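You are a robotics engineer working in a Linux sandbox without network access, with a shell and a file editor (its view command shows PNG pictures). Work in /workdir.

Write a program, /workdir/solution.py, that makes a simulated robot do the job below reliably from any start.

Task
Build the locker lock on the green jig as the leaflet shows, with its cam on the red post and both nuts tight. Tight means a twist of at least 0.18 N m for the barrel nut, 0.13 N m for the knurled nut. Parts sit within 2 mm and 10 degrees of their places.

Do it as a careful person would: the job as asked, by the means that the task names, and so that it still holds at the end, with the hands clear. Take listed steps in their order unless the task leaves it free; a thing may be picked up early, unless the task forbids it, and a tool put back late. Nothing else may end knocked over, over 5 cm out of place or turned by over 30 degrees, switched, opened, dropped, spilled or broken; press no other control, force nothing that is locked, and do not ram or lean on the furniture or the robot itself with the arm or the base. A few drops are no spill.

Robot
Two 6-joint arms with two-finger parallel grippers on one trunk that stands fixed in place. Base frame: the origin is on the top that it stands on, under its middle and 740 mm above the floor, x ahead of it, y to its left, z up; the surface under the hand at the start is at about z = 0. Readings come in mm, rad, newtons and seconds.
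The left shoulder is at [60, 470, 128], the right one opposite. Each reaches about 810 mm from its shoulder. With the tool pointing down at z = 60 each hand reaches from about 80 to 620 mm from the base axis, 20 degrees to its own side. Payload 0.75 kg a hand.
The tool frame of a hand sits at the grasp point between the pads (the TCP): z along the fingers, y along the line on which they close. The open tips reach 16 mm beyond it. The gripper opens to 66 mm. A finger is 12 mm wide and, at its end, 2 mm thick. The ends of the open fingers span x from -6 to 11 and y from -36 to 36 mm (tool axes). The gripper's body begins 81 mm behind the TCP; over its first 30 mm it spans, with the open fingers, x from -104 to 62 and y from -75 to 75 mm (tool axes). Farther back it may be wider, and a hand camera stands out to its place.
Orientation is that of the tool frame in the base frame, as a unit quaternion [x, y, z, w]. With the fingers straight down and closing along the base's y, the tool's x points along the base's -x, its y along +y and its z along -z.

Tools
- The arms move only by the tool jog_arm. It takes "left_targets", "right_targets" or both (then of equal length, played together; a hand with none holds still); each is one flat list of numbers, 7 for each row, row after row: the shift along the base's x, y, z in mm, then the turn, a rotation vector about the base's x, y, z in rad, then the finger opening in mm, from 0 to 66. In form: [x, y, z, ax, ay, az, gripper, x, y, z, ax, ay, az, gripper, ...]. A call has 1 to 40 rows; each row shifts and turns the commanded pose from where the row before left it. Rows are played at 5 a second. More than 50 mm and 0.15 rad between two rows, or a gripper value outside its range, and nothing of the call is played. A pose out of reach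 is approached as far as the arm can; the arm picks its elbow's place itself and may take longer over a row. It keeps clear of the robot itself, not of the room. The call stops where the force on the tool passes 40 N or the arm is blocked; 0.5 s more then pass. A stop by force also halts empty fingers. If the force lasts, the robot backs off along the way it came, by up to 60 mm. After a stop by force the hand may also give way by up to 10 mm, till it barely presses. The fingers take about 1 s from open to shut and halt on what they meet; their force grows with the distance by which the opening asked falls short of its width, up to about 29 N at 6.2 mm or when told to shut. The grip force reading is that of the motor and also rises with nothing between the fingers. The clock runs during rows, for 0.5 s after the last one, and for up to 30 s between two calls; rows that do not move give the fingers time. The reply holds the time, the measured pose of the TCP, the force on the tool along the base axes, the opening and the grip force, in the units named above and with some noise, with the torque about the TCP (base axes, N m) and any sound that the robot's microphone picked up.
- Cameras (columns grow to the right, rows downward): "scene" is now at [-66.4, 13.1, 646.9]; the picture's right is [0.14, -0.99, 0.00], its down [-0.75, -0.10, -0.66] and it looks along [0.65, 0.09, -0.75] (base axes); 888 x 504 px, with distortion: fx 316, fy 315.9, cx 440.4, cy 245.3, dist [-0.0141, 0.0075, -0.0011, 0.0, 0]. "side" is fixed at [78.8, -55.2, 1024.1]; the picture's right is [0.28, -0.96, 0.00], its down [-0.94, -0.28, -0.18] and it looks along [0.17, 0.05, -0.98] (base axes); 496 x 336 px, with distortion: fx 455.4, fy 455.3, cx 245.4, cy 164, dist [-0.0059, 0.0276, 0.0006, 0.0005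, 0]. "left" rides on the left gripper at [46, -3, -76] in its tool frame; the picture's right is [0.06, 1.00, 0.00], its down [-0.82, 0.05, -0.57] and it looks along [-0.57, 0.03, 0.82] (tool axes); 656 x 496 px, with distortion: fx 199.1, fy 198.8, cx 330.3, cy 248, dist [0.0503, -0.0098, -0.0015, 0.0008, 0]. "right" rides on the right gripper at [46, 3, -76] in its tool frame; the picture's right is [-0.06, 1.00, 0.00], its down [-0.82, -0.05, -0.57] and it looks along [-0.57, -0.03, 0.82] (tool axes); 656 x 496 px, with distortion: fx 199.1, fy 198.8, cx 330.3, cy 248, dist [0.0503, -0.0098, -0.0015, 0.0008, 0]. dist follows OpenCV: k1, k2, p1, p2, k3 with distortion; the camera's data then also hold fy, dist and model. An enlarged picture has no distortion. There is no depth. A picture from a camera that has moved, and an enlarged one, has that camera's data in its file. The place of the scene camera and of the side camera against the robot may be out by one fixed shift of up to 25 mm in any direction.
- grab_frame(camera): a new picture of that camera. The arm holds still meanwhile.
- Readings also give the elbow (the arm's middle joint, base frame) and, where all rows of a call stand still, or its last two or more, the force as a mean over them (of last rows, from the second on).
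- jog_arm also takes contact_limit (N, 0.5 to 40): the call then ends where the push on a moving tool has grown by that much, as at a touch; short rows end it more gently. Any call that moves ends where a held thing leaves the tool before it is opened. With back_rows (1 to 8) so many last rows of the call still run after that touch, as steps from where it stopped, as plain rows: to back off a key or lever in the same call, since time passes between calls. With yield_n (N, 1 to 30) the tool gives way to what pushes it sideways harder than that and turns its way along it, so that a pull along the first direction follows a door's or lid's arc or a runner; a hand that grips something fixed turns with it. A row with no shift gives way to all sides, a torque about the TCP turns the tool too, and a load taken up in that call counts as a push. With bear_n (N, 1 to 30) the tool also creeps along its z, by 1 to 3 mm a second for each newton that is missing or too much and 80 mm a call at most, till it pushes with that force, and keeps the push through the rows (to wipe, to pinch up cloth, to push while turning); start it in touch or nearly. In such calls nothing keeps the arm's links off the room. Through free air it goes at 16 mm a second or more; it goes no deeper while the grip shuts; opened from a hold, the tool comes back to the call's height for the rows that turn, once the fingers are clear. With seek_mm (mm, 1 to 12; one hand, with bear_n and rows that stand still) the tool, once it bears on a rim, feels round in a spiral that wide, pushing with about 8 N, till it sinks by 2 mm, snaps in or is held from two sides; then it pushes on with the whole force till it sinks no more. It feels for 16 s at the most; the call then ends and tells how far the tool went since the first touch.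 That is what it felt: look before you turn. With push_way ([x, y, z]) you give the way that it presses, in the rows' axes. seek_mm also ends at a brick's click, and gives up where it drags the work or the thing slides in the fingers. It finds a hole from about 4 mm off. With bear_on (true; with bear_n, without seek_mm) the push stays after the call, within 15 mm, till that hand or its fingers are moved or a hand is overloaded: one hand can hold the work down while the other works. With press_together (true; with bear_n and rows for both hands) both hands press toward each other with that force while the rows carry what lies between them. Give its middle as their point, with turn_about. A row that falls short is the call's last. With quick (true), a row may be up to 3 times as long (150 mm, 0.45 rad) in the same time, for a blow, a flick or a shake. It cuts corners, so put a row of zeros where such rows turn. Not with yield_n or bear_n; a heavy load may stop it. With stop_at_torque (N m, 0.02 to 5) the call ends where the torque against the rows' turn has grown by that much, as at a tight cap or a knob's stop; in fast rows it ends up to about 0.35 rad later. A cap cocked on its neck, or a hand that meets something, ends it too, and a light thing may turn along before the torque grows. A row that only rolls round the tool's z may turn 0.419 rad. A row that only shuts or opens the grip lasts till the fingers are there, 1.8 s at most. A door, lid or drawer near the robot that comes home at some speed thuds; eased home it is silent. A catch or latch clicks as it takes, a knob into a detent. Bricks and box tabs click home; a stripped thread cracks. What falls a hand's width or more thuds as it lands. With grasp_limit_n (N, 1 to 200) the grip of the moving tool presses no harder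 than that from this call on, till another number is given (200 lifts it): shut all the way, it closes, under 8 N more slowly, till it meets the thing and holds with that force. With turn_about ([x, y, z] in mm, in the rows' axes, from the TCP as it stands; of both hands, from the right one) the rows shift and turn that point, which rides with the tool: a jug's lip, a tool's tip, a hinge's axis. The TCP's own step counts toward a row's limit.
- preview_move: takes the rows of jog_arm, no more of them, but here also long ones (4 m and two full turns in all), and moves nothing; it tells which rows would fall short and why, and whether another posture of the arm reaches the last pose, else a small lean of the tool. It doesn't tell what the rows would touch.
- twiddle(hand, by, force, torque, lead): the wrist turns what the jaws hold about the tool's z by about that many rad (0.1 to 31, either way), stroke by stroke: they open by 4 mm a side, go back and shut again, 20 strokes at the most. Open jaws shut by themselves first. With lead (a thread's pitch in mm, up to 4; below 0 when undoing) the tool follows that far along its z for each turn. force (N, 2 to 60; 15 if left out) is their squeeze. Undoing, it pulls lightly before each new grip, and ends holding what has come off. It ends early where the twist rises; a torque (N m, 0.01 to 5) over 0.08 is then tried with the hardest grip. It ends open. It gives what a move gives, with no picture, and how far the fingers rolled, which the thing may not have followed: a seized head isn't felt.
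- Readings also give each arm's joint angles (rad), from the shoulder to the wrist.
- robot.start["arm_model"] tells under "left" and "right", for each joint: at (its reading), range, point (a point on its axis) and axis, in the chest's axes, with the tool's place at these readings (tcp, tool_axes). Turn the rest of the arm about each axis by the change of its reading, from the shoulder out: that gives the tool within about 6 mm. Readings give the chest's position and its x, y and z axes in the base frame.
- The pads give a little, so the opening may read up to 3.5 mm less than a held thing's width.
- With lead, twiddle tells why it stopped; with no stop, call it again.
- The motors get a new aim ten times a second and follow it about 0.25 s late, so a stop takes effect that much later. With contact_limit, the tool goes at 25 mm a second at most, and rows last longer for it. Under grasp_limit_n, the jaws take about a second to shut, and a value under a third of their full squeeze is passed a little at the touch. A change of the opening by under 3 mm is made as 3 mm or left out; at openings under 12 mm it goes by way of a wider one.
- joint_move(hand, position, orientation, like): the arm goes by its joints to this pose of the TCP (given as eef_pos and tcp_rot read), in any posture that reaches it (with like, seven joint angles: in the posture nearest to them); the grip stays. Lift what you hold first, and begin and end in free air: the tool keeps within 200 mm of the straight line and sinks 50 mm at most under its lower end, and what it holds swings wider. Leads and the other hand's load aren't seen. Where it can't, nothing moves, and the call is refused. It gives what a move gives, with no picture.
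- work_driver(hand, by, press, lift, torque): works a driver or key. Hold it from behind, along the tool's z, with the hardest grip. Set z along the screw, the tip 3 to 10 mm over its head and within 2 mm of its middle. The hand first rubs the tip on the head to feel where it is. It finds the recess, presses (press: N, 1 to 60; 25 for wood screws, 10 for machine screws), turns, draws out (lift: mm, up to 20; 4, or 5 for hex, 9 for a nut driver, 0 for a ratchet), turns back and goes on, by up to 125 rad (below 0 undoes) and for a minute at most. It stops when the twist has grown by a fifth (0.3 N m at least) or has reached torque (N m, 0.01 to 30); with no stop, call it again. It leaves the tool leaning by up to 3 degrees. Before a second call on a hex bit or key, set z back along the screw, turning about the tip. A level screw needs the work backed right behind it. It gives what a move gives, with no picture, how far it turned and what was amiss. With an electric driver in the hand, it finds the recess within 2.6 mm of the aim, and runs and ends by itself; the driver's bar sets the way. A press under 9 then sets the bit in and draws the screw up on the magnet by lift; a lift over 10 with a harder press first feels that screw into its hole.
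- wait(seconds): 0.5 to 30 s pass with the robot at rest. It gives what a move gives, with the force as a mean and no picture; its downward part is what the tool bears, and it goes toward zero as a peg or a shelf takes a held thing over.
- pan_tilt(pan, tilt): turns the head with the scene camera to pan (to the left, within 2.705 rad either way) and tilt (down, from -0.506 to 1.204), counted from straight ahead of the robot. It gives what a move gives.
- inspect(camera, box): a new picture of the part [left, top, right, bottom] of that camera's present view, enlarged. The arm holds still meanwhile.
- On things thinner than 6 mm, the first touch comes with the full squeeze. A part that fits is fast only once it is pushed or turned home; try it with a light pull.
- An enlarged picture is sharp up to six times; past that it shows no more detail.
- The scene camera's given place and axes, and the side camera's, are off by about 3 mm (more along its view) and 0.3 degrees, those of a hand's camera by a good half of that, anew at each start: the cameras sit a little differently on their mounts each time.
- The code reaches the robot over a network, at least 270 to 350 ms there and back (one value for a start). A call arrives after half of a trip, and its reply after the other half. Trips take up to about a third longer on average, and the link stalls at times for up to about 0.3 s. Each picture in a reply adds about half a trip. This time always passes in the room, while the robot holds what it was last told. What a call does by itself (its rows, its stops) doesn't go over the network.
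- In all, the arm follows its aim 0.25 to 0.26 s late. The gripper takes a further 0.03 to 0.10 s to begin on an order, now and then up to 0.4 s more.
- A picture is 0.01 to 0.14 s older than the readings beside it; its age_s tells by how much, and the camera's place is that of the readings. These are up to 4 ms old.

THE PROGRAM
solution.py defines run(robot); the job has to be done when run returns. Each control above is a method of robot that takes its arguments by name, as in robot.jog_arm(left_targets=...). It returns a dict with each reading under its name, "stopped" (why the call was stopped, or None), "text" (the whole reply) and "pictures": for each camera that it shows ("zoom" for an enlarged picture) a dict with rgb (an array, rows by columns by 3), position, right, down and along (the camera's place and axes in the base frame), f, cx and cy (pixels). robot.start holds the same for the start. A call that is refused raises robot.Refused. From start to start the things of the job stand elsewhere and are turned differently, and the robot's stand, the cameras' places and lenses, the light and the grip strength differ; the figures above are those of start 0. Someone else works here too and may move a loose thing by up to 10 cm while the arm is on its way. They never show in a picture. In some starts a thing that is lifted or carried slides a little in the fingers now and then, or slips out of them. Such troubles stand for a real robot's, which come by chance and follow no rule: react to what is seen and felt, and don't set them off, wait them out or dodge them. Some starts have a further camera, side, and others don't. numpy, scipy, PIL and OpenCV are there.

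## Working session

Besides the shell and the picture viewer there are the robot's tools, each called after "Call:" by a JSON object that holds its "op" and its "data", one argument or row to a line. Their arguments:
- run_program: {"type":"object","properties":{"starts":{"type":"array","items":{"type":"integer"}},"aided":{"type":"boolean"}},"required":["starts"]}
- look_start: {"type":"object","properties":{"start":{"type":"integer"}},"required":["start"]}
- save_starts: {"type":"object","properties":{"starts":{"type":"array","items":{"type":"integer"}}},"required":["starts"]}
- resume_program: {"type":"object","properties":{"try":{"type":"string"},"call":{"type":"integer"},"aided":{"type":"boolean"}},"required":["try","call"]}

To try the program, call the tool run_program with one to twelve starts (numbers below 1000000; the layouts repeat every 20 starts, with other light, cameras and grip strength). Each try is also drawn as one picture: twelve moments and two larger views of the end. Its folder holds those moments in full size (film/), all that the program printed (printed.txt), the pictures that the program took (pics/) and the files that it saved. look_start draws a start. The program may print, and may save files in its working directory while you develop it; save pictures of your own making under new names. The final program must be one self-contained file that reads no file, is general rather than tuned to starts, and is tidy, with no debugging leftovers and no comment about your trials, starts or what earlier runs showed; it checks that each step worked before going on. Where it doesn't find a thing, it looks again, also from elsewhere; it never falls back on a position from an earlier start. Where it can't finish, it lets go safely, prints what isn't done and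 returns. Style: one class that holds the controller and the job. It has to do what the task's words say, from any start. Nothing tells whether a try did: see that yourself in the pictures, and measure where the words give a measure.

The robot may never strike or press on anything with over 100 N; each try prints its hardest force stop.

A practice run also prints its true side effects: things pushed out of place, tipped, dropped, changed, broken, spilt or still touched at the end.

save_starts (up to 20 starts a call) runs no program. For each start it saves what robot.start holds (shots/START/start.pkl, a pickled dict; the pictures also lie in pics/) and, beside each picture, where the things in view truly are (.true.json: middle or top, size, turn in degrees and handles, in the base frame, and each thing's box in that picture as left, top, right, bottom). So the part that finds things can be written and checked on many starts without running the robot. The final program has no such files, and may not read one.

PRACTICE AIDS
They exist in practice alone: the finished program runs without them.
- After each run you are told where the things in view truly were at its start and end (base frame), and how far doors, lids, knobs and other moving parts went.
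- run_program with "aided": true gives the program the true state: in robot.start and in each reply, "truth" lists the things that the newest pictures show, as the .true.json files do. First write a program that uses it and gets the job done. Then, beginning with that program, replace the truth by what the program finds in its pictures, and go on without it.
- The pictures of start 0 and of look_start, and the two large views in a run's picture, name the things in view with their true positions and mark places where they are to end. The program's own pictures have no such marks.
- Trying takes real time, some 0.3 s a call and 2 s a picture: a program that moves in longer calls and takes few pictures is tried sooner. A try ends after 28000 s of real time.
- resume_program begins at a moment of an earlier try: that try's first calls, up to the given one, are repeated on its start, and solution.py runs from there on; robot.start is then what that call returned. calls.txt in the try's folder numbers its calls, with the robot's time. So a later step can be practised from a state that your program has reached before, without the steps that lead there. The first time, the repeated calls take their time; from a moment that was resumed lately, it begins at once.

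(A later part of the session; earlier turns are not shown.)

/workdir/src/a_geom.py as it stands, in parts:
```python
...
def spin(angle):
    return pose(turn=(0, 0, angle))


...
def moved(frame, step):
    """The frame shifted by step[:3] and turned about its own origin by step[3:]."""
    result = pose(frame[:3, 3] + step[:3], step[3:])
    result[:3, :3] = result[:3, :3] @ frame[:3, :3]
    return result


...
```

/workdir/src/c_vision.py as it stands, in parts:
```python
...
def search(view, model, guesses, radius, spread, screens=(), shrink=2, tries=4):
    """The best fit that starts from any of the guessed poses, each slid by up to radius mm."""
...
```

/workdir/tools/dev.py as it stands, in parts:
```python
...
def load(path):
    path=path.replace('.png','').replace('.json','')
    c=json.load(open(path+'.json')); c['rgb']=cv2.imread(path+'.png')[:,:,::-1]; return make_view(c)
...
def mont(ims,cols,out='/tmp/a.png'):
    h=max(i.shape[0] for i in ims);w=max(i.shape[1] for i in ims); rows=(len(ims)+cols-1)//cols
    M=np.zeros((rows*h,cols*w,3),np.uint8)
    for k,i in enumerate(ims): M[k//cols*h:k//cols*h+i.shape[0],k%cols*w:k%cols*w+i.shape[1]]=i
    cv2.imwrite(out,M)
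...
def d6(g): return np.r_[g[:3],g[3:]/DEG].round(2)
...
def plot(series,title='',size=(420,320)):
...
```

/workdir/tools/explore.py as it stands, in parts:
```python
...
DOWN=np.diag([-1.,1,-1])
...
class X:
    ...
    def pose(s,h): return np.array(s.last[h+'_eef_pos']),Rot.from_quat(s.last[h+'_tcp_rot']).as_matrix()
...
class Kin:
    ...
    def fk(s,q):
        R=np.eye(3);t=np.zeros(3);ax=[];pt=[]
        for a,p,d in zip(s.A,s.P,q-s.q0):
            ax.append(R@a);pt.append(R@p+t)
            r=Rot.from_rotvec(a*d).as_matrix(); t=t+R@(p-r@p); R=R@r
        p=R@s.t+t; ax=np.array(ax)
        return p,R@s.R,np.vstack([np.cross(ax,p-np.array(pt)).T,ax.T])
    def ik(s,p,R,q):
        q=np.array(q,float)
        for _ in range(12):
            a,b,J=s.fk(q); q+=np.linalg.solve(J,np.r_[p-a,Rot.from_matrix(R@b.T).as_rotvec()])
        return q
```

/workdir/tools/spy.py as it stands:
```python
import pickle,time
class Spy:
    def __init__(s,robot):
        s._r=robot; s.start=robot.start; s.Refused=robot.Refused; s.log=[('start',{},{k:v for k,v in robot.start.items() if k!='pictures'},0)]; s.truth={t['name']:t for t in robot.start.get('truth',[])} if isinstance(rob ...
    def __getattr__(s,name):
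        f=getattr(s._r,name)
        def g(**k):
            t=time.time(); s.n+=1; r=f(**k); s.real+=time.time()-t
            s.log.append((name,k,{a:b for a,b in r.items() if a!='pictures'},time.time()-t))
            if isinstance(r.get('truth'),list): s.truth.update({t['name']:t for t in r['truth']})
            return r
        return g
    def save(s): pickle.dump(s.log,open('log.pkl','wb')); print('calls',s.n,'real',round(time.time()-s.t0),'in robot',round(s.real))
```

Call:
{"op": "run_program", "data": {
  "starts": [1,3,4,9],
  "aided": true
}}

```text
start 1: the program ran to its end; ended at 116 s after 66 calls; force stops 0; side effects: none; picture: runs/008_start1/film.png
truly, at the start (base frame, mm): locker plug middle [236.0, 18.0, 25.0], turned 93.0 degrees; threaded barrel middle [101.0, 151.0, 9.0], turned 30.0 degrees; door plate middle [196.0, 226.0, 21.0], turned -89.0 degrees; large washer middle [158.0, -158.0, 20.0], turned -106.0 degrees; drive washer middle [143.0, -211.0, 20.0], turned -106.0 degrees; locking cam middle [146.0, -269.0, 21.0], turned -106.0 degrees; barrel nut middle [345.0, 162.0, 4.0], turned 103.0 degrees; knurled nut middle [200.0, -36.0, 13.0], turned 121.0 degrees; leaflet middle [507.0, 51.0, 133.0], turned -84.0 degrees; locker parts board middle [224.0, 227.0, 10.0], turned -89.0 degrees; sealed carton middle [570.0, 424.0, 98.0], turned -99.0 degrees; washer board middle [168.0, -218.0, 10.0], turned -106.0 degrees; sealed carton middle [570.0, 430.0, 33.0], turned -94.0 degrees
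truly, at the end (base frame, mm): locker plug middle [236.0, 18.0, 25.0], turned 93.0 degrees; threaded barrel middle [101.0, 151.0, 9.0], turned 30.0 degrees; door plate middle [196.0, 226.0, 21.0], turned -89.0 degrees; large washer middle [158.0, -158.0, 20.0], turned -106.0 degrees; drive washer middle [143.0, -211.0, 20.0], turned -106.0 degrees; locking cam middle [146.0, -269.0, 21.0], turned -106.0 degrees; barrel nut middle [345.0, 162.0, 4.0], turned 103.0 degrees; knurled nut middle [200.0, -36.0, 13.0], turned 121.0 degrees; sealed carton middle [570.0, 424.0, 98.0], turned -99.0 degrees; locker parts board middle [224.0, 227.0, 10.0], turned -89.0 degrees; washer board middle [168.0, -218.0, 10.0], turned -106.0 degrees; sealed carton middle [570.0, -460.0, 33.0], turned -86.0 degrees; sealed carton middle [570.0, 430.0, 33.0], turned -94.0 degrees
 0.0 lean [ 0.4 -0.4] 0.713881238418363
left [205.   99.3 170. ] [-1.4  5.  -0.9] [ 0.1 -0.3 -0.1] [-5.1, 14.3, -5.7] None 1.5
left [205.   -0.7 110. ] [-1.5  3.1 -2.9] [ 0.5 -0.3 -0.2] [-4.8, 16.4, -2.4] None 0.9
left [205.   -0.7  90. ] [-0.8  1.6  0.6] [-0.1 -0.5 -0.2] [1.6, -4.6, 5.5] None 0.9
left [205.   -0.7  90. ] [-1.3  1.7 -1. ] [-0.1  0.3  0.1] [-1.6, 4.8, 0.9] None 1.7
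left [205.   -0.7  90. ] [-1.1  2.8 -0.2] [0.5 1.1 0.4] [-1.1, 5.8, 0.8] None 2.2
left [205.   -0.7  90. ] [ 0.5  2.8 -0.9] [1.4 0.9 0.5] [-2.4, 10.6, 0.1] None 2.5
left [205.   -0.7  90. ] [ 0.4  1.5 -7.4] [ 0.8  0.6 -0.2] [3.9, -9.3, 0.4] None 2.6
left [205.   -0.7  90. ] [-0.6  3.  -6.4] [ 1.6 -0.5 -0.1] [-2.8, 10.5, -3.2] None 3.1
left [205.   -0.7 110. ] [-0.8  0.7 -1.3] [ 0.7 -0.5  0.3] [-6.7, 10.9, -1.9] None 2.6
left [205.   -0.7 110. ] [ -0.4   1.7 -12.5] [1.7 0.4 0. ] [5.4, -13.7, -0.4] None 1.8
left [205.   79.3 110. ] [ -1.2   2.8 -11.1] [1.9 0.3 0. ] [0.1, 0.5, -7.6] None 1.8
left [205.  -60.7 110. ] [ 0.5  1.2 -3.1] [ 0.3 -0.3  0.1] [-6.8, 25.9, -5.7] None 2.2
left [205.  149.3 130. ] [-1.9 -0.1 -3.3] [ 1.4  1.4 -0. ] [4.7, -13.8, 2.0] None 3.0
left [290. 440. 220.] [-1.  -2.2  2.3] [-0.5  0.6 -0.3] [-1.1, -0.4, -7.4] None 2.7
right [ 205.  -100.7  170. ] [-2.5 -3.2  7.1] [ 0.2 -0.3  0. ] [-3.5, -11.2, -4.2] None 2.7
right [205.   -0.7 110. ] [-1.1 -4.8  5.6] [ 0.  -0.3  0. ] [-4.4, -14.8, -1.7] None 1.9
right [205.   -0.7  90. ] [-0.1 -1.6  9.4] [ 0.5 -0.6  0.1] [0.8, 2.9, 5.8] None 1.3
right [205.   -0.7  90. ] [-2.2 -3.1  5.1] [ 0.5  0.7 -0.4] [1.8, 5.0, 4.0] None 2.7
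right [205.   -0.7  90. ] [-0.5 -5.1  4.9] [-0.5  1.5 -0.5] [-3.8, -15.5, -2.5] None 2.6
right [205.   -0.7  90. ] [-0.9 -5.   5.6] [-1.9  1.  -0.2] [-4.1, -15.2, -3.6] None 2.3
right [205.   -0.7  90. ] [-0.5 -4.6 -6.2] [-0.9  1.3  0.2] [3.5, 13.7, 1.3] None 2.9
right [205.   -0.7  90. ] [-0.1 -6.2 -3.4] [-1.9 -0.8 -0. ] [-2.2, -8.3, -4.6] None 4.2
right [205.   -0.7 110. ] [-0.1 -4.5  4.6] [ 0.1 -0.7 -0.6] [-9.3, -15.3, -3.8] None 2.1
right [205.   -0.7 110. ] [ 1.1 -3.5 -7.2] [-1.5  0.4 -0. ] [5.0, 13.1, 0.7] None 1.5
right [205.  -80.7 110. ] [-1.4 -4.8 -4.1] [-1.1  0.3  0. ] [2.1, 2.6, -6.1] None 1.4
right [205.   59.3 110. ] [-1.2 -4.   4.8] [ 0.1 -0.3  0.1] [-4.9, -22.6, -5.2] None 1.7
right [ 205.  -150.7  130. ] [ 0.7 -1.6  0.3] [-1.1  1.8  0. ] [5.5, 11.6, 0.7] None 2.4
right [ 290. -440.  220.] [0.4 0.3 4.6] [0.8 0.7 0.3] [-0.9, 1.2, -6.7] None 2.8
calls 66 real 101 in robot 101
04:24:55

start 3: the program ran to its end; ended at 116 s after 66 calls; force stops 0; side effects: none; picture: runs/008_start3/film.png
truly, at the start (base frame, mm): locker plug middle [249.0, 88.0, 8.0], turned 179.0 degrees; threaded barrel middle [420.0, 270.0, 9.0], turned -11.0 degrees; door plate middle [180.0, 202.0, 21.0], turned -87.0 degrees; large washer middle [273.0, -172.0, 20.0], turned -111.0 degrees; drive washer middle [253.0, -224.0, 20.0], turned -111.0 degrees; locking cam middle [251.0, -282.0, 21.0], turned -111.0 degrees; barrel nut middle [353.0, -48.0, 4.0], turned 154.0 degrees; knurled nut middle [271.0, 33.0, 15.0], turned 148.0 degrees; washer board middle [277.0, -233.0, 10.0], turned -111.0 degrees; leaflet middle [517.0, -72.0, 133.0], turned -94.0 degrees; locker parts board middle [208.0, 203.0, 10.0], turned -87.0 degrees; sealed carton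 middle [570.0, 424.0, 98.0], turned -99.0 degrees; sealed carton middle [570.0, -460.0, 33.0], turned -86.0 degrees
truly, at the end (base frame, mm): locker plug middle [249.0, 88.0, 8.0], turned 179.0 degrees; threaded barrel middle [420.0, 270.0, 9.0], turned -11.0 degrees; door plate middle [180.0, 202.0, 21.0], turned -87.0 degrees; large washer middle [273.0, -172.0, 20.0], turned -111.0 degrees; drive washer middle [253.0, -224.0, 20.0], turned -111.0 degrees; locking cam middle [251.0, -282.0, 21.0], turned -111.0 degrees; barrel nut middle [353.0, -48.0, 4.0], turned 154.0 degrees; knurled nut middle [271.0, 33.0, 15.0], turned 148.0 degrees; washer board middle [277.0, -233.0, 10.0], turned -111.0 degrees; sealed carton middle [570.0, 424.0, 98.0], turned -99.0 degrees; locker parts board middle [208.0, 203.0, 10.0], turned -87.0 degrees; sealed carton middle [570.0, -460.0, 33.0], turned -86.0 degrees; sealed carton middle [570.0, 430.0, 33.0], turned -94.0 degrees
] 0.726835355179126
left [207.8  89.1 170. ] [-2.3  2.9  1.5] [ 0.  -0.5  0. ] [-4.1, 13.5, -4.8] None 1.5
left [207.8 -10.9 110. ] [-1.1  4.3 -0.3] [ 0.1 -0.6  0. ] [-5.8, 18.0, -3.6] None 1.3
left [207.8 -10.9  90. ] [-1.3  3.   3.8] [-0.3 -0.5  0. ] [0.9, -2.6, 5.6] None 1.3
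left [207.8 -10.9  90. ] [-3.1  2.9  1.2] [-0.4  0.5  0.3] [-0.3, 1.2, 3.6] None 2.2
left [207.8 -10.9  90. ] [-2.6  3.5  0.2] [0.4 1.3 0.2] [-4.9, 17.0, -2.7] None 1.7
left [207.8 -10.9  90. ] [-1.7  3.8  0. ] [1.6 1.1 0.2] [-3.5, 11.2, 0.4] None 2.2
left [207.8 -10.9  90. ] [ -1.2   3.6 -10. ] [ 0.8  1.  -0.2] [3.8, -9.6, 0.4] None 2.3
left [207.8 -10.9  90. ] [-1.4  4.4 -5.3] [ 1.7 -0.7  0.1] [-0.2, 0.6, -0.6] None 2.3
left [207.8 -10.9 110. ] [-3.3  3.5 -0.2] [ 0.2 -0.8  0.5] [-8.8, 16.9, -3.6] None 1.7
left [207.8 -10.9 110. ] [ -1.1   2.8 -14. ] [1.6 0.2 0.2] [5.3, -14.6, -0.9] None 1.5
left [207.8  69.1 110. ] [ -3.4   4.5 -12.9] [ 1.7  0.3 -0.2] [-0.3, -0.5, -7.4] None 1.5
left [207.8 -70.9 110. ] [-1.2  3.4 -0.4] [ 0.  -0.5 -0.2] [-6.9, 26.9, -6.1] None 1.9
left [207.8 139.1 130. ] [-1.6  1.9 -5.2] [ 1.1  1.6 -0.2] [5.8, -12.6, 0.1] None 2.6
left [290. 440. 220.] [-2.9  1.2  0. ] [-0.5  0.8 -0.1] [-0.7, 0.3, -7.0] None 2.1
right [ 207.8 -110.9  170. ] [-1.4 -4.5  2.6] [ 0.2 -0.5  0.1] [-4.6, -15.5, -6.1] None 2.3
right [207.8 -10.9 110. ] [-0.6 -5.8  0.7] [-0.2 -0.5  0.1] [-5.1, -18.5, -3.6] None 1.6
right [207.8 -10.9  90. ] [ 0.2 -1.5  5.7] [ 0.5 -0.7  0.1] [1.2, 4.2, 5.0] None 1.5
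right [207.8 -10.9  90. ] [-1.2 -1.6  3.1] [ 0.8  0.3 -0.3] [-2.6, -6.7, 0.6] None 2.9
right [207.8 -10.9  90. ] [-1.3 -3.7  2.2] [-0.6  1.5 -0.2] [-5.2, -14.6, -1.8] None 2.2
right [207.8 -10.9  90. ] [-0.1 -4.3  1.5] [-1.6  1.  -0.3] [-5.4, -17.2, -2.8] None 2.3
right [207.8 -10.9  90. ] [-0.2 -2.7 -5.9] [-0.6  1.   0.3] [0.9, 1.3, -2.2] None 3.1
right [207.8 -10.9  90. ] [-0.8 -4.8 -4.9] [-1.8 -0.7  0.1] [-2.8, -12.5, -6.5] None 3.6
right [207.8 -10.9 110. ] [-1.2 -3.1  1.4] [-0.2 -0.7 -0.4] [-10.1, -18.7, -4.2] None 2.6
right [207.8 -10.9 110. ] [  0.2  -2.2 -11. ] [-1.5  0.2 -0.1] [7.4, 16.9, 0.1] None 1.8
right [207.8 -90.9 110. ] [ -2.7  -4.8 -10.9] [-1.4  0.5  0.2] [-0.4, 1.0, -8.4] None 1.3
right [207.8  49.1 110. ] [ 0.6 -4.2 -0.2] [ 0.1 -0.3 -0.1] [-7.1, -25.8, -5.5] None 2.1
right [ 207.8 -160.9  130. ] [-0.4 -0.4 -3.6] [-1.2  1.7 -0.2] [5.9, 13.5, 1.1] None 2.6
right [ 290. -440.  220.] [-1.8 -0.6  0.6] [0.6 0.6 0.3] [-3.2, 1.2, -9.1] None 1.8
calls 66 real 98 in robot 98
04:24:53

start 4: the program ran to its end; ended at 117 s after 66 calls; force stops 0; side effects: none; picture: runs/008_start4/film.png
truly, at the start (base frame, mm): locker plug middle [16.0, 181.0, 17.0], turned 164.0 degrees; threaded barrel middle [80.0, 347.0, 15.0], turned -20.0 degrees; door plate middle [91.0, 253.0, 21.0], turned -93.0 degrees; large washer middle [110.0, -120.0, 20.0], turned -90.0 degrees; drive washer middle [110.0, -175.0, 20.0], turned -90.0 degrees; locking cam middle [128.0, -230.0, 21.0], turned -90.0 degrees; barrel nut middle [188.0, -49.0, 4.0], turned -29.0 degrees; knurled nut middle [-18.0, -135.0, 5.0], turned -27.0 degrees; sealed carton middle [470.0, -410.0, 33.0], turned -86.0 degrees; sealed carton middle [470.0, -725.0, 33.0],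 turned -94.0 degrees; sealed carton middle [470.0, 474.0, 98.0], turned -99.0 degrees; leaflet middle [353.0, 105.0, 133.0], turned -94.0 degrees; locker parts board middle [119.0, 251.0, 10.0], turned -93.0 degrees; sealed carton middle [470.0, 480.0, 33.0], turned -94.0 degrees; washer board middle [136.0, -175.0, 10.0], turned -90.0 degrees
truly, at the end (base frame, mm): locker plug middle [16.0, 181.0, 17.0], turned 164.0 degrees; threaded barrel middle [80.0, 347.0, 15.0], turned -20.0 degrees; door plate middle [91.0, 253.0, 21.0], turned -93.0 degrees; large washer middle [110.0, -120.0, 20.0], turned -90.0 degrees; drive washer middle [110.0, -175.0, 20.0], turned -90.0 degrees; locking cam middle [128.0, -230.0, 21.0], turned -90.0 degrees; barrel nut middle [188.0, -49.0, 4.0], turned -29.0 degrees; knurled nut middle [-18.0, -135.0, 5.0], turned -27.0 degrees; sealed carton middle [470.0, 474.0, 98.0], turned -99.0 degrees; sealed carton middle [470.0, -410.0, 33.0], turned -86.0 degrees; sealed carton middle [470.0, 480.0, 33.0], turned -94.0 degrees; locker parts board middle [119.0, 251.0, 10.0], turned -93.0 degrees; leaflet middle [353.0, 105.0, 133.0], turned -94.0 degrees; washer board middle [136.0, -175.0, 10.0], turned -90.0 degrees; sealed carton middle [470.0, -725.0, 33.0], turned -94.0 degrees
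.6960739776160153
left [113.4 130.6 170. ] [-3.6  7.2 -1. ] [ 0.6 -0.3 -0.1] [-0.8, 11.3, -3.1] None 1.5
left [113.4  30.6 110. ] [-2.4  6.7 -1.4] [ 0.7 -0.5 -0.1] [0.2, 14.2, -1.6] None 1.3
left [113.4  30.6  90. ] [-1.9  3.3  3.4] [ 0.1 -0.3 -0.2] [0.2, -2.8, 5.5] None 1.3
left [113.4  30.6  90. ] [-2.9  2.  -0.1] [0.1 0.1 0.3] [-1.2, 8.6, -0.8] None 2.2
left [113.4  30.6  90. ] [-1.9  3.1 -1.7] [ 0.5  0.7 -0.2] [-1.4, 7.4, -1.0] None 2.1
left [113.4  30.6  90. ] [-1.9  4.4 -1.6] [1.3 0.7 0.2] [-1.5, 12.5, -0.9] None 2.6
left [113.4  30.6  90. ] [-0.3  2.  -3.5] [ 0.4  0.  -0.3] [0.6, -0.3, 0.1] None 2.6
left [113.4  30.6  90. ] [-1.8  3.3 -1.9] [ 1.2 -0.5 -0.3] [-1.0, 6.8, -0.5] None 3.1
left [113.4  30.6 110. ] [-2.3  3.2 -2.3] [ 0.5 -0.7  0.2] [-5.2, 13.8, -2.6] None 2.6
left [113.4  30.6 110. ] [ -0.7   2.3 -11.5] [ 1.9 -0.1  0.2] [2.5, -14.1, -1.3] None 1.9
left [113.4 110.6 110. ] [ -2.5   2.4 -10.7] [ 1.5 -0.3 -0.3] [-0.2, -2.7, -6.1] None 1.9
left [113.4 -29.4 110. ] [-0.5  3.4 -3.4] [ 0.5 -0.5 -0.2] [-1.4, 19.9, -3.7] None 2.2
left [113.4 180.6 130. ] [-2.   1.5 -4.6] [ 1.1  0.6 -0. ] [1.2, -13.2, 2.0] None 2.9
left [290. 440. 220.] [-5.1  0.   0.3] [-0.2 -0.1 -0.5] [-8.2, 0.1, -8.4] None 2.7
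right [113.4 -69.4 170. ] [ 0.9 -3.4 -0.6] [-0.7 -0.6  0.1] [-0.5, -14.7, -5.8] None 2.7
right [113.4  30.6 110. ] [ 1.7 -6.6 -1.7] [-0.9 -0.6  0.1] [-1.9, -20.1, -4.8] None 1.9
right [113.4  30.6  90. ] [ 1.3 -5.3  2.3] [-0.5 -1.   0.1] [1.3, 1.8, 4.5] None 1.4
right [113.4  30.6  90. ] [-0.5 -2.  -2.5] [-0.2 -0.4 -0.3] [-1.1, -10.2, -1.2] None 2.9
right [113.4  30.6  90. ] [ 0.  -1.9 -2.5] [-0.1  0.3 -0. ] [-2.6, -14.8, -2.6] None 2.2
right [113.4  30.6  90. ] [-0.5 -2.  -1.9] [-0.8  1.  -0.1] [-1.9, -16.4, -2.5] None 2.4
right [113.4  30.6  90. ] [ 0.7 -1.4 -6.2] [-0.4 -0.4  0.3] [1.5, 9.3, 3.2] None 3.2
right [113.4  30.6  90. ] [-0.3 -1.8 -2.2] [-1.7 -0.5  0.4] [-1.5, -12.0, 0.4] None 4.3
right [113.4  30.6 110. ] [-0.7 -2.2 -2.1] [-0.9 -1.   0.2] [-6.1, -20.7, -3.8] None 2.5
right [113.4  30.6 110. ] [  1.1  -1.2 -15.5] [-2.5 -0.5 -0.3] [2.3, 16.8, 0.5] None 1.7
right [113.4 -49.4 110. ] [ -0.1  -1.  -13.7] [-2.4 -0.5  0.1] [-1.0, 0.9, -6.4] None 1.8
right [113.4  90.6 110. ] [ 2.1 -0.9 -5.8] [-0.8 -0.7  0. ] [-3.3, -30.5, -5.8] None 2.2
right [ 113.4 -119.4  130. ] [ 0.4  2.2 -5.7] [-1.1  0.2  0.2] [2.4, 14.2, 0.6] None 3.7
right [ 290. -440.  220.] [-2.4 -0.1  1.1] [-0.2 -0.2  0.2] [-9.2, -0.6, -8.1] None 3.3
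calls 66 real 108 in robot 108
04:25:03

start 9: the program ran to its end; ended at 113 s after 66 calls; force stops 0; side effects: none; picture: runs/008_start9/film.png
truly, at the start (base frame, mm): locker plug middle [208.0, 322.0, 8.0], turned 67.0 degrees; threaded barrel middle [283.0, 45.0, 15.0], turned -128.0 degrees; door plate middle [242.0, 200.0, 21.0], turned -54.0 degrees; large washer middle [119.0, -116.0, 20.0], turned -104.0 degrees; drive washer middle [105.0, -169.0, 20.0], turned -104.0 degrees; locking cam middle [110.0, -227.0, 21.0], turned -104.0 degrees; barrel nut middle [128.0, -168.0, 14.0], turned 136.0 degrees; knurled nut middle [298.0, -382.0, 5.0], turned -83.0 degrees; leaflet middle [493.0, -96.0, 133.0], turned -93.0 degrees; locker parts board middle [265.0, 216.0, 10.0], turned -54.0 degrees; washer board middle [130.0, -175.0, 10.0], turned -104.0 degrees; sealed carton middle [570.0, 424.0, 98.0], turned -99.0 degrees; sealed carton middle [570.0, 430.0, 33.0], turned -94.0 degrees
truly, at the end (base frame, mm): locker plug middle [208.0, 322.0, 8.0], turned 67.0 degrees; threaded barrel middle [283.0, 45.0, 15.0], turned -128.0 degrees; door plate middle [242.0, 200.0, 21.0], turned -54.0 degrees; large washer middle [119.0, -116.0, 20.0], turned -104.0 degrees; drive washer middle [105.0, -169.0, 20.0], turned -104.0 degrees; locking cam middle [110.0, -227.0, 21.0], turned -104.0 degrees; barrel nut middle [128.0, -168.0, 14.0], turned 136.0 degrees; knurled nut middle [298.0, -382.0, 5.0], turned -83.0 degrees; sealed carton middle [570.0, 424.0, 98.0], turned -99.0 degrees; locker parts board middle [265.0, 216.0, 10.0], turned -54.0 degrees; sealed carton middle [570.0, -460.0, 33.0], turned -86.0 degrees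; sealed carton middle [570.0, 430.0, 33.0], turned -94.0 degrees; washer board middle [130.0, -175.0, 10.0], turned -104.0 degrees; leaflet middle [493.0, -96.0, 133.0], turned -93.0 degrees
0. ] 0.6953964216071324
left [207.9  92.5 170. ] [0.2 2.1 2.1] [-0.3 -0.5 -0.1] [-3.9, 12.8, -4.7] None 1.5
left [207.9  -7.5 110. ] [-1.9  4.1  2.7] [-0.1 -0.5 -0.1] [-4.0, 15.8, -1.6] None 1.9
left [207.9  -7.5  90. ] [-1.5  1.   6.1] [-0.6 -0.7 -0.1] [0.7, -1.5, 4.6] None 1.0
left [207.9  -7.5  90. ] [-1.9  2.2  1.5] [-0.1  0.7  0.1] [-5.6, 16.3, -2.8] None 1.9
left [207.9  -7.5  90. ] [-1.8  3.   0.9] [ 0.7  1.5 -0.1] [-0.8, 5.1, 1.7] None 1.9
left [207.9  -7.5  90. ] [-0.8  3.   1.3] [1.7 1.3 0.3] [-2.1, 8.0, -0.1] None 1.7
left [207.9  -7.5  90. ] [ -1.2   3.4 -11.1] [ 1.   1.  -0.3] [0.5, -4.1, -3.2] None 3.8
left [207.9  -7.5  90. ] [-1.7  3.9 -6.1] [ 2.1 -0.6 -0.1] [-3.4, 11.0, -4.3] None 2.3
left [207.9  -7.5 110. ] [-2.   3.4  0.3] [ 0.1 -0.8  0.3] [-8.7, 16.9, -2.5] None 1.6
left [207.9  -7.5 110. ] [ -1.    3.1 -13.6] [1.6 0.1 0.3] [6.4, -15.0, -0.8] None 1.9
left [207.9  72.5 110. ] [ -3.1   5.  -12.6] [ 1.7  0.2 -0.1] [0.5, -2.3, -7.0] None 1.7
left [207.9 -67.5 110. ] [-0.2  3.1 -1.5] [ 0.  -0.5 -0.1] [-6.5, 23.9, -6.0] None 2.1
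left [207.9 142.5 130. ] [-1.5 -0.3 -4.3] [ 1.1  1.8 -0. ] [5.6, -12.8, 0.5] None 3.2
left [290. 440. 220.] [-3.8 -1.2 -2. ] [-0.7  0.7 -0.5] [1.5, 1.0, -6.2] None 2.8
right [ 207.9 -107.5  170. ] [-2.2 -4.   4.1] [ 0.1 -0.2  0.1] [-5.4, -14.6, -4.8] None 2.5
right [207.9  -7.5 110. ] [-1.2 -5.3  2.1] [-0.1 -0.2  0. ] [-4.6, -17.0, -2.2] None 1.6
right [207.9  -7.5  90. ] [-0.9 -2.8  5.4] [ 0.5 -0.5  0. ] [1.8, 4.5, 6.0] None 1.4
right [207.9  -7.5  90. ] [-2.  -3.   4.4] [ 0.7  0.2 -0.3] [-2.7, -7.7, 0.8] None 2.3
right [207.9  -7.5  90. ] [-2.5 -4.2  2.9] [-0.6  1.4 -0.1] [-6.2, -15.9, -2.8] None 2.4
right [207.9  -7.5  90. ] [-0.9 -5.1  2.5] [-1.9  1.  -0.3] [-2.8, -12.0, -0.3] None 2.6
right [207.9  -7.5  90. ] [-0.5 -3.1 -5.6] [-0.6  1.2  0.4] [5.2, 15.1, 1.8] None 3.9
right [207.9  -7.5  90. ] [-0.8 -5.6 -5.6] [-2.  -0.9  0.3] [-2.8, -9.6, -4.5] None 4.3
right [207.9  -7.5 110. ] [-2.2 -3.5  2.2] [-0.3 -0.7 -0.4] [-10.2, -18.4, -3.0] None 2.1
right [207.9  -7.5 110. ] [-0.3 -2.9 -9.6] [-1.4  0.1 -0.1] [6.3, 16.0, -0.9] None 1.5
right [207.9 -87.5 110. ] [-2.6 -3.3 -8.7] [-1.3  0.3 -0.1] [1.6, 3.2, -7.7] None 1.3
right [207.9  52.5 110. ] [-0.5 -2.6  2.5] [ 0.  -0.3 -0.1] [-6.9, -26.8, -5.1] None 1.8
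right [ 207.9 -157.5  130. ] [-1.2 -1.2 -1.4] [-1.2  1.9  0. ] [5.6, 13.4, -0.1] None 3.4
right [ 290. -440.  220.] [-1.6 -0.6  2.7] [0.8 0.3 0.3] [-4.5, 1.2, -8.9] None 3.1
calls 66 real 103 in robot 102
04:24:57
```

```bash
cd /workdir; ls runs
```

```text
002_start0
003_start0
004_start0
005_start0
006_start0
007_start0
008_start1
008_start3
008_start4
008_start9
```

```bash
cd /workdir/tools
cat > t2.py <<'E'
from dev import *
from explore import *
ims=[]
for n in (1,3,4,9):
    log=pickle.load(open(f'../runs/008_start{n}/log.pkl','rb')); st=log[0][2]
    for h in('left','right'):
        k=Kin(st,h); p=np.array(st[h+'_eef_pos']); R=Rot.from_quat(st[h+'_tcp_rot']).as_matrix(); D=[];T=[];JI=[];Rs=[]
        R0=R.copy()
        for name,a,r,_ in log[1:]:
            if name!='jog_arm' or h+'_targets' not in a: continue
            for row in np.reshape(a[h+'_targets'],(-1,7)): p=p+row[:3]; R=Rot.from_rotvec(row[3:6]).as_matrix()@R
            q=np.array(r[h+'_joint angles'])[k.i]; J=k.fk(q)[2]
            D.append(k.ik(p,R,q)-q); T.append(-J.T@np.r_[np.array(r[h+'_force'])/1000,r[h+'_wrist_torque']]); A=np.eye(6);A[3:,3:]=R@R0.T; JI.append(np.linalg.inv(J)@A)
        D=np.array(D)*1000;T=np.array(T);JI=np.array(JI)*1000
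        A=np.concatenate([T[:,:,None]*np.eye(6),-JI],2).reshape(-1,12); w=np.tile([1/3,1/2,1/2,1/4,1/2,1/4],len(D))
        x=np.linalg.lstsq(A*w[:,None],D.ravel()*w,rcond=None)[0]; res=(D.ravel()-A@x).reshape(-1,6)
        print(n,h,'kp',(1000/x[:6]).round(0),'bias',x[6:9],x[9:]*1000,'res',res.std(0).round(1))
        if n==3: ims+=[plot([(T[:,j],(D+JI@x[6:])[:,j])],f'{h} j{j}',(300,260)) for j in range(6)]
mont(ims,6)
E
python t2.py; head -5 ../runs/008_start1/printed.txt | cut -c1-600; ls ../runs/008_start1/pics | grep png | tr '\n' ' '
```

```text
1 left kp [  252.   275.   527.  -428. -1018.    19.] bias [ 1.45 -0.29  2.51] [-8.01 -6.69  4.33] res [ 2.  11.9  7.7  3.6  6.8  3.5]
1 right kp [11341.   928.   496.   265. -2002.    30.] bias [ 1.89 -1.42  7.81] [14.92 -9.43 -4.31] res [ 2.9 13.3  6.8  3.3  6.5  4. ]
3 left kp [  256.   430.   488.  -274. -1321.    13.] bias [-0.15  0.83  2.88] [-12.3   -9.37   4.57] res [ 2.3 13.7  4.5  3.2  4.5  3.7]
3 right kp [  626.   459.   414.   216. -1335.    13.] bias [ 1.17 -0.71  4.35] [14.46 -8.83 -2.53] res [ 2.  14.   4.4  4.1  5.1  4. ]
4 left kp [ 845.  330.  426.  185. 7301.   17.] bias [-2.03  0.36  1.07] [-4.66 -5.2  -0.95] res [ 2.4 12.   4.4  3.4  4.4  3.4]
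4 right kp [  326.   667.   465.   156. -2728.    15.] bias [1.08 0.91 1.41] [  1.29 -11.97  -1.33] res [ 1.5 16.7 10.3  3.   5.4  2.2]
9 left kp [ 1328.   267.   419.   535. -5977.    21.] bias [ 0.08 -0.2   3.85] [-16.63  -9.58   0.28] res [ 3.3 14.2  7.2  4.3  5.6  3.5]
9 right kp [ 460.  318.  673.  204. 2835.   12.] bias [ 0.96 -0.93  5.27] [14.36 -7.53 -3.14] res [ 2.3 13.2  5.8  4.5  5.7  3.5]
04:23:14
left [290. 440. 220.] [ 2.8 -2.8  2. ] [-0.3  0.3 -0.2] [10.7, -2.9, 4.2] None 1.0
right [ 290. -440.  220.] [ 2.2 -0.3  7.9] [0.6 0.2 0. ] [9.5, 2.1, 4.3] None 1.2
ue: [-0.07, -0.28, -0.02]
right_grip_width: 66.0
000_left.png 000_right.png 000_scene.png 000_side.png 005_scene.png 006_zoom.png 007_zoom.png 008_zoom.png 009_zoom.png 010_zoom.png 011_zoom.png 012_zoom.png 013_zoom.png 014_zoom.png 015_zoom.png 020_zoom.png 022_zoom.png 025_zoom.png 027_zoom.png 030_zoom.png 033_zoom.png 036_zoom.png 038_zoom.png 041_zoom.png 043_zoom.png 046_zoom.png 048_zoom.png 054_zoom.png 056_zoom.png 059_zoom.png 061_zoom.png 064_zoom.png 067_zoom.png 070_zoom.png 072_zoom.png 075_zoom.png 077_zoom.png 080_zoom.png 082_zoom.png 
```

View /tmp/a.png

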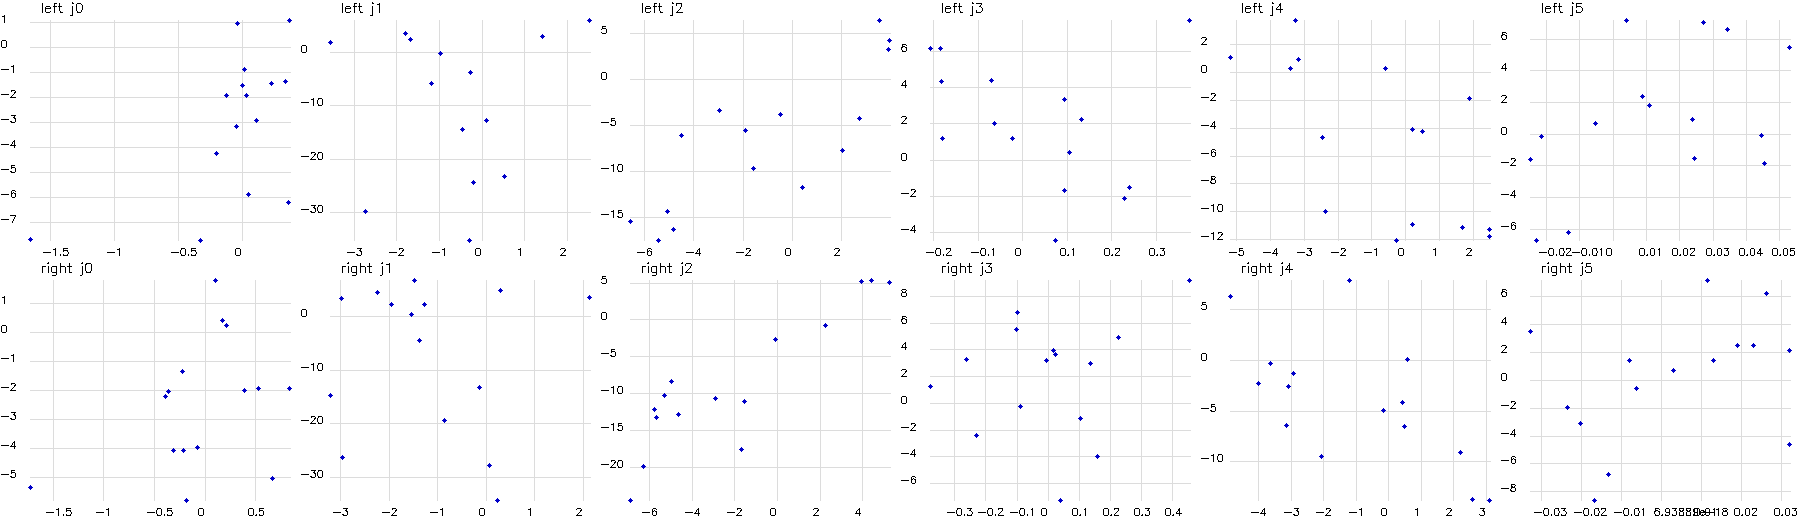

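```bash
cd /workdir/tools; cat > t2.py <<'E'
from dev import *
from explore import *
ims=[]
for back in (95,130,200,230):
  print(back)
  for n in (1,3,4,9):
    log=pickle.load(open(f'../runs/008_start{n}/log.pkl','rb')); st=log[0][2]
    for h in('left','right'):
        k=Kin(st,h); p=np.array(st[h+'_eef_pos']); R=Rot.from_quat(st[h+'_tcp_rot']).as_matrix(); D=[];T=[];JI=[];Rs=[]
        R0=R.copy()
        for name,a,r,_ in log[1:]:
            if name!='jog_arm' or h+'_targets' not in a: continue
            for row in np.reshape(a[h+'_targets'],(-1,7)): p=p+row[:3]; R=Rot.from_rotvec(row[3:6]).as_matrix()@R
            q=np.array(r[h+'_joint angles'])[k.i]; _,Rm,J=k.fk(q); F=np.array(r[h+'_force'])/1000
            D.append(k.ik(p,R,q)-q); T.append(-J.T@np.r_[F,r[h+'_wrist_torque']+np.cross(-back*Rm[:,2],F)]); A=np.eye(6);A[3:,3:]=R@R0.T; JI.append(np.linalg.inv(J)@A)
        D=np.array(D)*1000;T=np.array(T);JI=np.array(JI)*1000
        A=np.concatenate([T[:,:,None]*np.eye(6),-JI],2).reshape(-1,12); w=np.tile([1/3,1/2,1/2,1/4,1/2,1/4],len(D))
        x=np.linalg.lstsq(A*w[:,None],D.ravel()*w,rcond=None)[0]; res=(D.ravel()-A@x).reshape(-1,6)
        if back==200 or n==3: print(n,h,'kp',(1000/x[:6]).round(0),'bias',x[6:9],x[9:]*1000,'res',res.std(0).round(1),'R0',Rot.from_matrix(DOWN@R0.T).as_rotvec()*1000)
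        if n==3 and back==200: ims+=[plot([(T[:,j],(D+JI@x[6:])[:,j])],f'{h} j{j}',(300,260)) for j in range(6)]
mont(ims,6)
E
python t2.py
```

```text
95
3 left kp [ 198.  103.  330. -464. -636.   13.] bias [-0.99  0.61  3.29] [-12.74 -10.04   2.76] res [2.2 8.9 4.5 2.9 4.  3.6] R0 [-8. -8.  0.]
3 right kp [ 395.   94.  298.  189. -610.   13.] bias [ 0.03 -0.66  5.19] [15.07 -9.58 -0.35] res [1.8 9.  4.2 3.7 4.8 3.8] R0 [ 8. -6. -2.]
130
3 left kp [ 182.  107.  267. -525. -397.   13.] bias [-1.    0.42  3.09] [-12.63 -10.13   2.46] res [2.2 5.9 5.1 2.9 4.2 3.6] R0 [-8. -8.  0.]
3 right kp [ 436.   99.  237.  204. -381.   14.] bias [ 0.13 -0.31  4.85] [14.93 -9.8   0.  ] res [1.8 5.7 4.7 3.7 5.  3.9] R0 [ 8. -6. -2.]
200
1 left kp [ 161.  186.  224.  107. 2826.   18.] bias [ 1.1  -0.63  2.12] [-7.78 -6.86  3.22] res [1.4 5.8 8.9 3.4 7.7 3.5] R0 [-6. -8.  2.]
1 right kp [-821.  141.  191.   95.  503.   30.] bias [ 1.27 -1.08  7.95] [ 15.09 -10.38  -2.58] res [2.8 4.3 7.5 3.1 6.5 4.3] R0 [10. -8. -4.]
3 left kp [ 168.  164.  194. -282.  153.   13.] bias [-0.65  0.48  2.6 ] [-12.2   -9.62   3.22] res [2.4 4.2 6.2 3.1 4.9 3.7] R0 [-8. -8.  0.]
3 right kp [ 884.  158.  155. -169.  162.   15.] bias [ 0.75 -0.12  4.24] [14.68 -9.61 -0.9 ] res [2.  3.9 6.  3.8 5.2 4.2] R0 [ 8. -6. -2.]
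4 left kp [7035.  173.  164. 1125.  113.   19.] bias [-1.97 -0.11  0.75] [-4.51 -5.54 -1.41] res [2.4 5.3 5.  3.3 3.3 3.6] R0 [-6. -6.  0.]
4 right kp [ 282.  158.  197. -212. -279.   15.] bias [1.1  1.19 0.57] [  1.12 -11.9   -1.23] res [ 1.9  8.9 11.4  3.1  6.5  2.5] R0 [  2. -10.   4.]
9 left kp [-1983.   153.   125.   226.   168.    21.] bias [-0.37 -0.78  3.54] [-15.88 -10.1   -1.58] res [3.2 4.3 7.8 3.9 5.2 3.5] R0 [-8. -8.  0.]
9 right kp [841. 189. 226. 185. 325.  12.] bias [ 0.78 -0.41  5.15] [14.17 -8.62 -1.83] res [2.4 4.2 6.7 4.1 5.2 3.8] R0 [10. -8. -2.]
230
3 left kp [ 200.  201.  198. -251.  333.   12.] bias [-0.52  0.6   2.51] [-12.09  -9.33   3.67] res [2.5 4.7 6.9 3.3 4.7 3.7] R0 [-8. -8.  0.]
3 right kp [3040.  196.  135.  -87.  318.   15.] bias [ 1.02 -0.27  4.09] [14.36 -9.32 -1.55] res [2.1 4.5 6.8 3.8 5.  4.2] R0 [ 8. -6. -2.]
```

```bash
cd /workdir/tools; cat > t3.py <<'E'
from dev import *
from explore import Kin
from scipy.optimize import least_squares
def T4(p,R): T=np.eye(4);T[:3,:3]=R;T[:3,3]=p;return T
out={}
for n in (1,3,4,9):
    log=pickle.load(open(f'../runs/008_start{n}/log.pkl','rb')); st=log[0][2]; files=sorted(glob.glob(f'../runs/008_start{n}/pics/*zoom.png'))
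    c={1:(205,-.7),3:(207.8,-10.9),4:(113.4,30.6),9:(207.9,-7.5)}[n]
    i=0; obs={'left':[],'right':[]}
    for name,a,r,_ in log[1:]:
        if name=='jog_arm': last=r
        if name=='inspect':
            f=files[i]; i+=1; h=a['camera']
            if h=='scene': continue
            v=load(f); k=Kin(st,h); tool=T4(last[h+'_eef_pos'],Rotation.from_quat(last[h+'_tcp_rot']).as_matrix())
            g=[pose((*c,0))@spin(a*DEG) for a in range(-15,16,5)] if not obs[h] else [obs[h][0].J@spin(a*DEG) for a in (-3,0,3)]
            r=search(v,JIG,g,30,(15,15,15,.1,.1,.1),shrink=4,tries=6); r=fit(v,JIG,r.pose,(9,9,9,.1,.1,.1),(),(12,6,3,2))
            obs[h].append(Record(f=f,q=np.array(last[h+'_joint angles'])[k.i],tool=tool,cam=v.frame,J=r.pose,score=r.score,doubt=r.doubt,g=last[h+'_grip_width']))
    out[n]=(st,obs)
    for h in obs: print(n,h,np.array([o.score for o in obs[h]]),np.std([d6(gap(np.eye(4),inv(o.tool)@o.cam)) for o in obs[h]],0))
pickle.dump(out,open('/tmp/obs.pkl','wb'))
E
python t3.py; cat > t4.py <<'E'
from dev import *
from explore import Kin
from scipy.optimize import least_squares
def T4(p,R,*_): T=np.eye(4);T[:3,:3]=R;T[:3,3]=p;return T
out=pickle.load(open('/tmp/obs.pkl','rb')); M={}
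for n,(st,obs) in out.items():
    for h in obs:
        k=Kin(st,h); O=[o for o in obs[h] if o.score>.4]; m0=inv(O[0].tool)@O[0].cam; m0=moved(m0,np.mean([gap(m0,inv(o.tool)@o.cam) for o in O],0))
        for o in O: t=o.cam@inv(m0); o.q=k.ik(t[:3,3],t[:3,:3],o.q)
        def res(x,O):
            m=moved(m0,x[6:12]); J=pose((x[12],x[13],0),(0,0,x[14]))
            return np.array([gap(J,T4(*k.fk(o.q+x[:6]))@m@inv(o.cam)@o.J) for o in O])
        W=np.array([.2]*3+[.003]*3); P=np.array([.03]*6+[2]*3+[.003]*3)
        for sel in (range(len(O)),(0,2,4),(0,3,7,9)):
            S=[O[i] for i in sel]
            x=least_squares(lambda x:np.r_[(res(x,S)/W).ravel(),x[:12]/P],np.r_[np.zeros(12),O[0].J[:2,3],0]).x
            r=res(x,O); print(n,h,len(S),(x[:6]*1000).round(),x[6:9],(x[9:12]*1000).round(1),x[12:14],round(x[14]/DEG,1),'rms',d6(np.sqrt((r**2).mean(0))))
            if len(S)>4: M[n,h]=(moved(m0,x[6:12]),m0)
            if n==3 and len(S)>4 and h=='left': print(np.array([d6(a) for a in r]))
pickle.dump(M,open('/tmp/mounts.pkl','wb'))
E
python t4.py
```

```text
1 left [0.68 0.52 0.6  0.62 0.73 0.72 0.68 0.65 0.56 0.55 0.65 0.85] [0.4  0.67 0.17 0.07 0.06 0.05]
1 right [0.71 0.6  0.65 0.66 0.74 0.7  0.74 0.67 0.6  0.61 0.62 0.8 ] [0.25 0.3  0.21 0.05 0.07 0.04]
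3 left [0.71 0.5  0.6  0.63 0.74 0.72 0.69 0.68 0.61 0.53 0.63 0.79] [0.43 0.52 0.22 0.04 0.06 0.04]
3 right [0.68 0.67 0.48 0.52 0.67 0.62 0.67 0.57 0.63 0.54 0.63 0.78] [0.17 0.24 0.18 0.05 0.06 0.04]
4 left [0.68 0.54 0.57 0.58 0.68 0.67 0.67 0.67 0.64 0.56 0.5  0.82] [0.43 0.3  0.17 0.06 0.06 0.06]
4 right [0.59 0.59 0.42 0.45 0.56 0.57 0.67 0.51 0.64 0.49 0.58 0.75] [0.25 0.19 0.13 0.05 0.05 0.04]
9 left [0.65 0.56 0.55 0.55 0.68 0.68 0.64 0.61 0.6  0.48 0.61 0.74] [0.39 0.57 0.26 0.08 0.06 0.05]
9 right [0.7  0.59 0.57 0.56 0.69 0.68 0.67 0.7  0.61 0.57 0.62 0.77] [0.19 0.2  0.14 0.09 0.09 0.05]
1 left 12 [ -0.   2.   7. -41. -36. -31.] [ 0.06 -1.99  0.61] [-0.5  1.6  0.5] [225.82  -7.1 ] 0.6 rms [0.09 0.25 0.23 0.09 0.11 0.08]
1 left 3 [  0.  15. -13. -42. -27.  -2.] [ 0.15 -1.92  0.2 ] [-0.2  1.7  0.2] [227.17  -9.55] 2.3 rms [1.8  0.78 0.55 0.22 0.23 0.17]
1 left 4 [  0.   0.  12. -40. -38. -29.] [ 0.31 -1.76  0.06] [0.7 0.6 0.5] [225.45  -6.28] 0.7 rms [0.1  0.3  0.27 0.11 0.16 0.08]
1 right 12 [ -0.   7.  -2. -52. -25.  -6.] [-1.07 -0.18  4.43] [ 2.5  3.1 -0.1] [227.69 -14.3 ] -0.9 rms [0.11 0.2  0.13 0.1  0.07 0.02]
1 right 3 [ -0.  23. -18. -53. -25.  -4.] [-1.06 -0.25  1.07] [ 1.8  3.  -0. ] [228.79 -10.92] -1.0 rms [0.67 0.41 0.77 0.12 0.07 0.03]
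1 right 4 [ -0.   6.   0. -52. -26.  -7.] [-0.76 -0.27  4.02] [ 1.5  2.4 -0. ] [227.59 -14.73] -0.8 rms [0.15 0.3  0.13 0.11 0.1  0.02]
3 left 12 [ -0.   0.  -1.  22. -19.   3.] [-3.51 -0.02  0.7 ] [-0.3  2.5 -0. ] [215.98 -12.55] -0.4 rms [0.12 0.24 0.21 0.08 0.12 0.04]
[[ 0.04  0.03  0.02 -0.01 -0.03  0.01]
 [ 0.26  0.2  -0.19 -0.   -0.19 -0.03]
 [-0.03 -0.12  0.   -0.03  0.1   0.04]
 [-0.15  0.05  0.11  0.01 -0.03  0.02]
 [-0.06 -0.4   0.19  0.01 -0.08  0.04]
 [-0.21 -0.06  0.04 -0.04  0.08  0.01]
 [-0.03 -0.14 -0.08  0.    0.09  0.01]
 [ 0.09  0.1  -0.06 -0.01  0.27  0.02]
 [-0.02 -0.24 -0.23 -0.12 -0.01 -0.09]
 [ 0.09  0.07 -0.27  0.07  0.04 -0.05]
 [ 0.08 -0.1  -0.04  0.09 -0.06  0.06]
 [-0.05  0.6   0.56  0.2   0.18 -0.04]]
3 left 3 [ -0.   7. -10.  23. -17.  -2.] [-3.24 -0.25  0.01] [-0.7  1.1  0.1] [216.3  -14.24] -0.7 rms [0.28 0.24 0.46 0.09 0.13 0.05]
3 left 4 [  0.   2.  -3.  22. -19.   3.] [-3.08  0.21  0.72] [ 0.6  0.8 -0. ] [216.07 -12.64] -0.5 rms [0.1  0.27 0.28 0.09 0.14 0.04]
3 right 12 [ 0. -0.  1. 30. 63. 13.] [ 2.73  0.64 -3.07] [-2.4  1.4  0.1] [197.81  -6.97] 0.7 rms [0.21 0.17 0.13 0.14 0.08 0.04]
3 right 3 [  0. -10.   9.  30.  62.   2.] [ 2.75  0.79 -1.19] [-1.9  1.8 -0. ] [196.77  -8.9 ] 1.3 rms [0.81 0.46 0.33 0.12 0.13 0.06]
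3 right 4 [ 0.  3. -4. 30. 62. 11.] [ 2.88  1.05 -3.07] [-0.3  1.1  0. ] [197.94  -5.36] 0.8 rms [0.29 0.12 0.37 0.1  0.13 0.04]
4 left 12 [ -0.   1.   2.  -2. -18. -93.] [-1.03 -0.2   1.31] [1.5 1.4 1. ] [118.42  40.24] 0.0 rms [0.12 0.17 0.17 0.08 0.09 0.04]
4 left 3 [ -0.  14. -14.  -2. -13. -21.] [-1.04 -0.2   0.57] [1.5 1.4 0.2] [118.24  37.19] 4.2 rms [3.96 0.9  0.6  0.47 0.47 0.19]
4 left 4 [  0.   2.   3.  -2. -19. -92.] [-0.75 -0.01  0.82] [1.9 0.6 0.9] [118.44  40.26] 0.1 rms [0.17 0.23 0.21 0.07 0.1  0.04]
4 right 12 [ -0.  -2.  -3.  33.  70. -47.] [-0.63 -1.66 -1.53] [-1.1  2.9 -0.3] [97.47 43.56] 0.7 rms [0.18 0.14 0.13 0.08 0.06 0.04]
4 right 3 [  0. -13.  11.  35.  65.  -7.] [-0.41 -1.51 -0.32] [-0.2  2.2  0.1] [97.89 41.56] -1.7 rms [2.11 0.77 0.39 0.29 0.21 0.04]
4 right 4 [ -0.  -2.  -3.  34.  68. -48.] [-0.4  -1.44 -1.57] [ 0.1  1.7 -0.3] [96.94 44.07] 0.7 rms [0.23 0.12 0.25 0.12 0.09 0.05]
9 left 12 [-0. -0. -4. 20. 18.  1.] [ 3.82 -2.48 -3.36] [-0.8 -1.4  0.2] [209.7  -12.39] -0.3 rms [0.11 0.2  0.16 0.12 0.08 0.04]
9 left 3 [-0. -3. -9. 21. 26. -7.] [ 3.83 -2.48 -0.42] [-1.2 -0.8  0.3] [209.32 -12.21] -0.8 rms [0.61 0.49 0.25 0.13 0.1  0.04]
9 left 4 [ 0.  2. -7. 20. 18.  0.] [ 3.84 -2.59 -3.66] [-1.4 -1.5  0.2] [209.93 -13.19] -0.3 rms [0.12 0.22 0.26 0.11 0.08 0.04]
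9 right 12 [  0.  -1.   1.  21.  21. -34.] [-3.1  -0.77  3.38] [-1.4  0.1 -0.3] [207.5   -7.54] 0.4 rms [0.09 0.09 0.11 0.07 0.05 0.03]
9 right 3 [ 0.  7.  0. 22. 14. -3.] [-3.18 -0.65 -0.4 ] [-0.7 -0.3  0. ] [208.24  -6.19] -1.4 rms [1.86 0.65 0.44 0.25 0.19 0.04]
9 right 4 [ -0.  -1.   1.  22.  21. -34.] [-2.83 -0.62  3.38] [-0.8 -0.5 -0.3] [207.41  -7.35] 0.4 rms [0.16 0.11 0.15 0.08 0.06 0.03]
```

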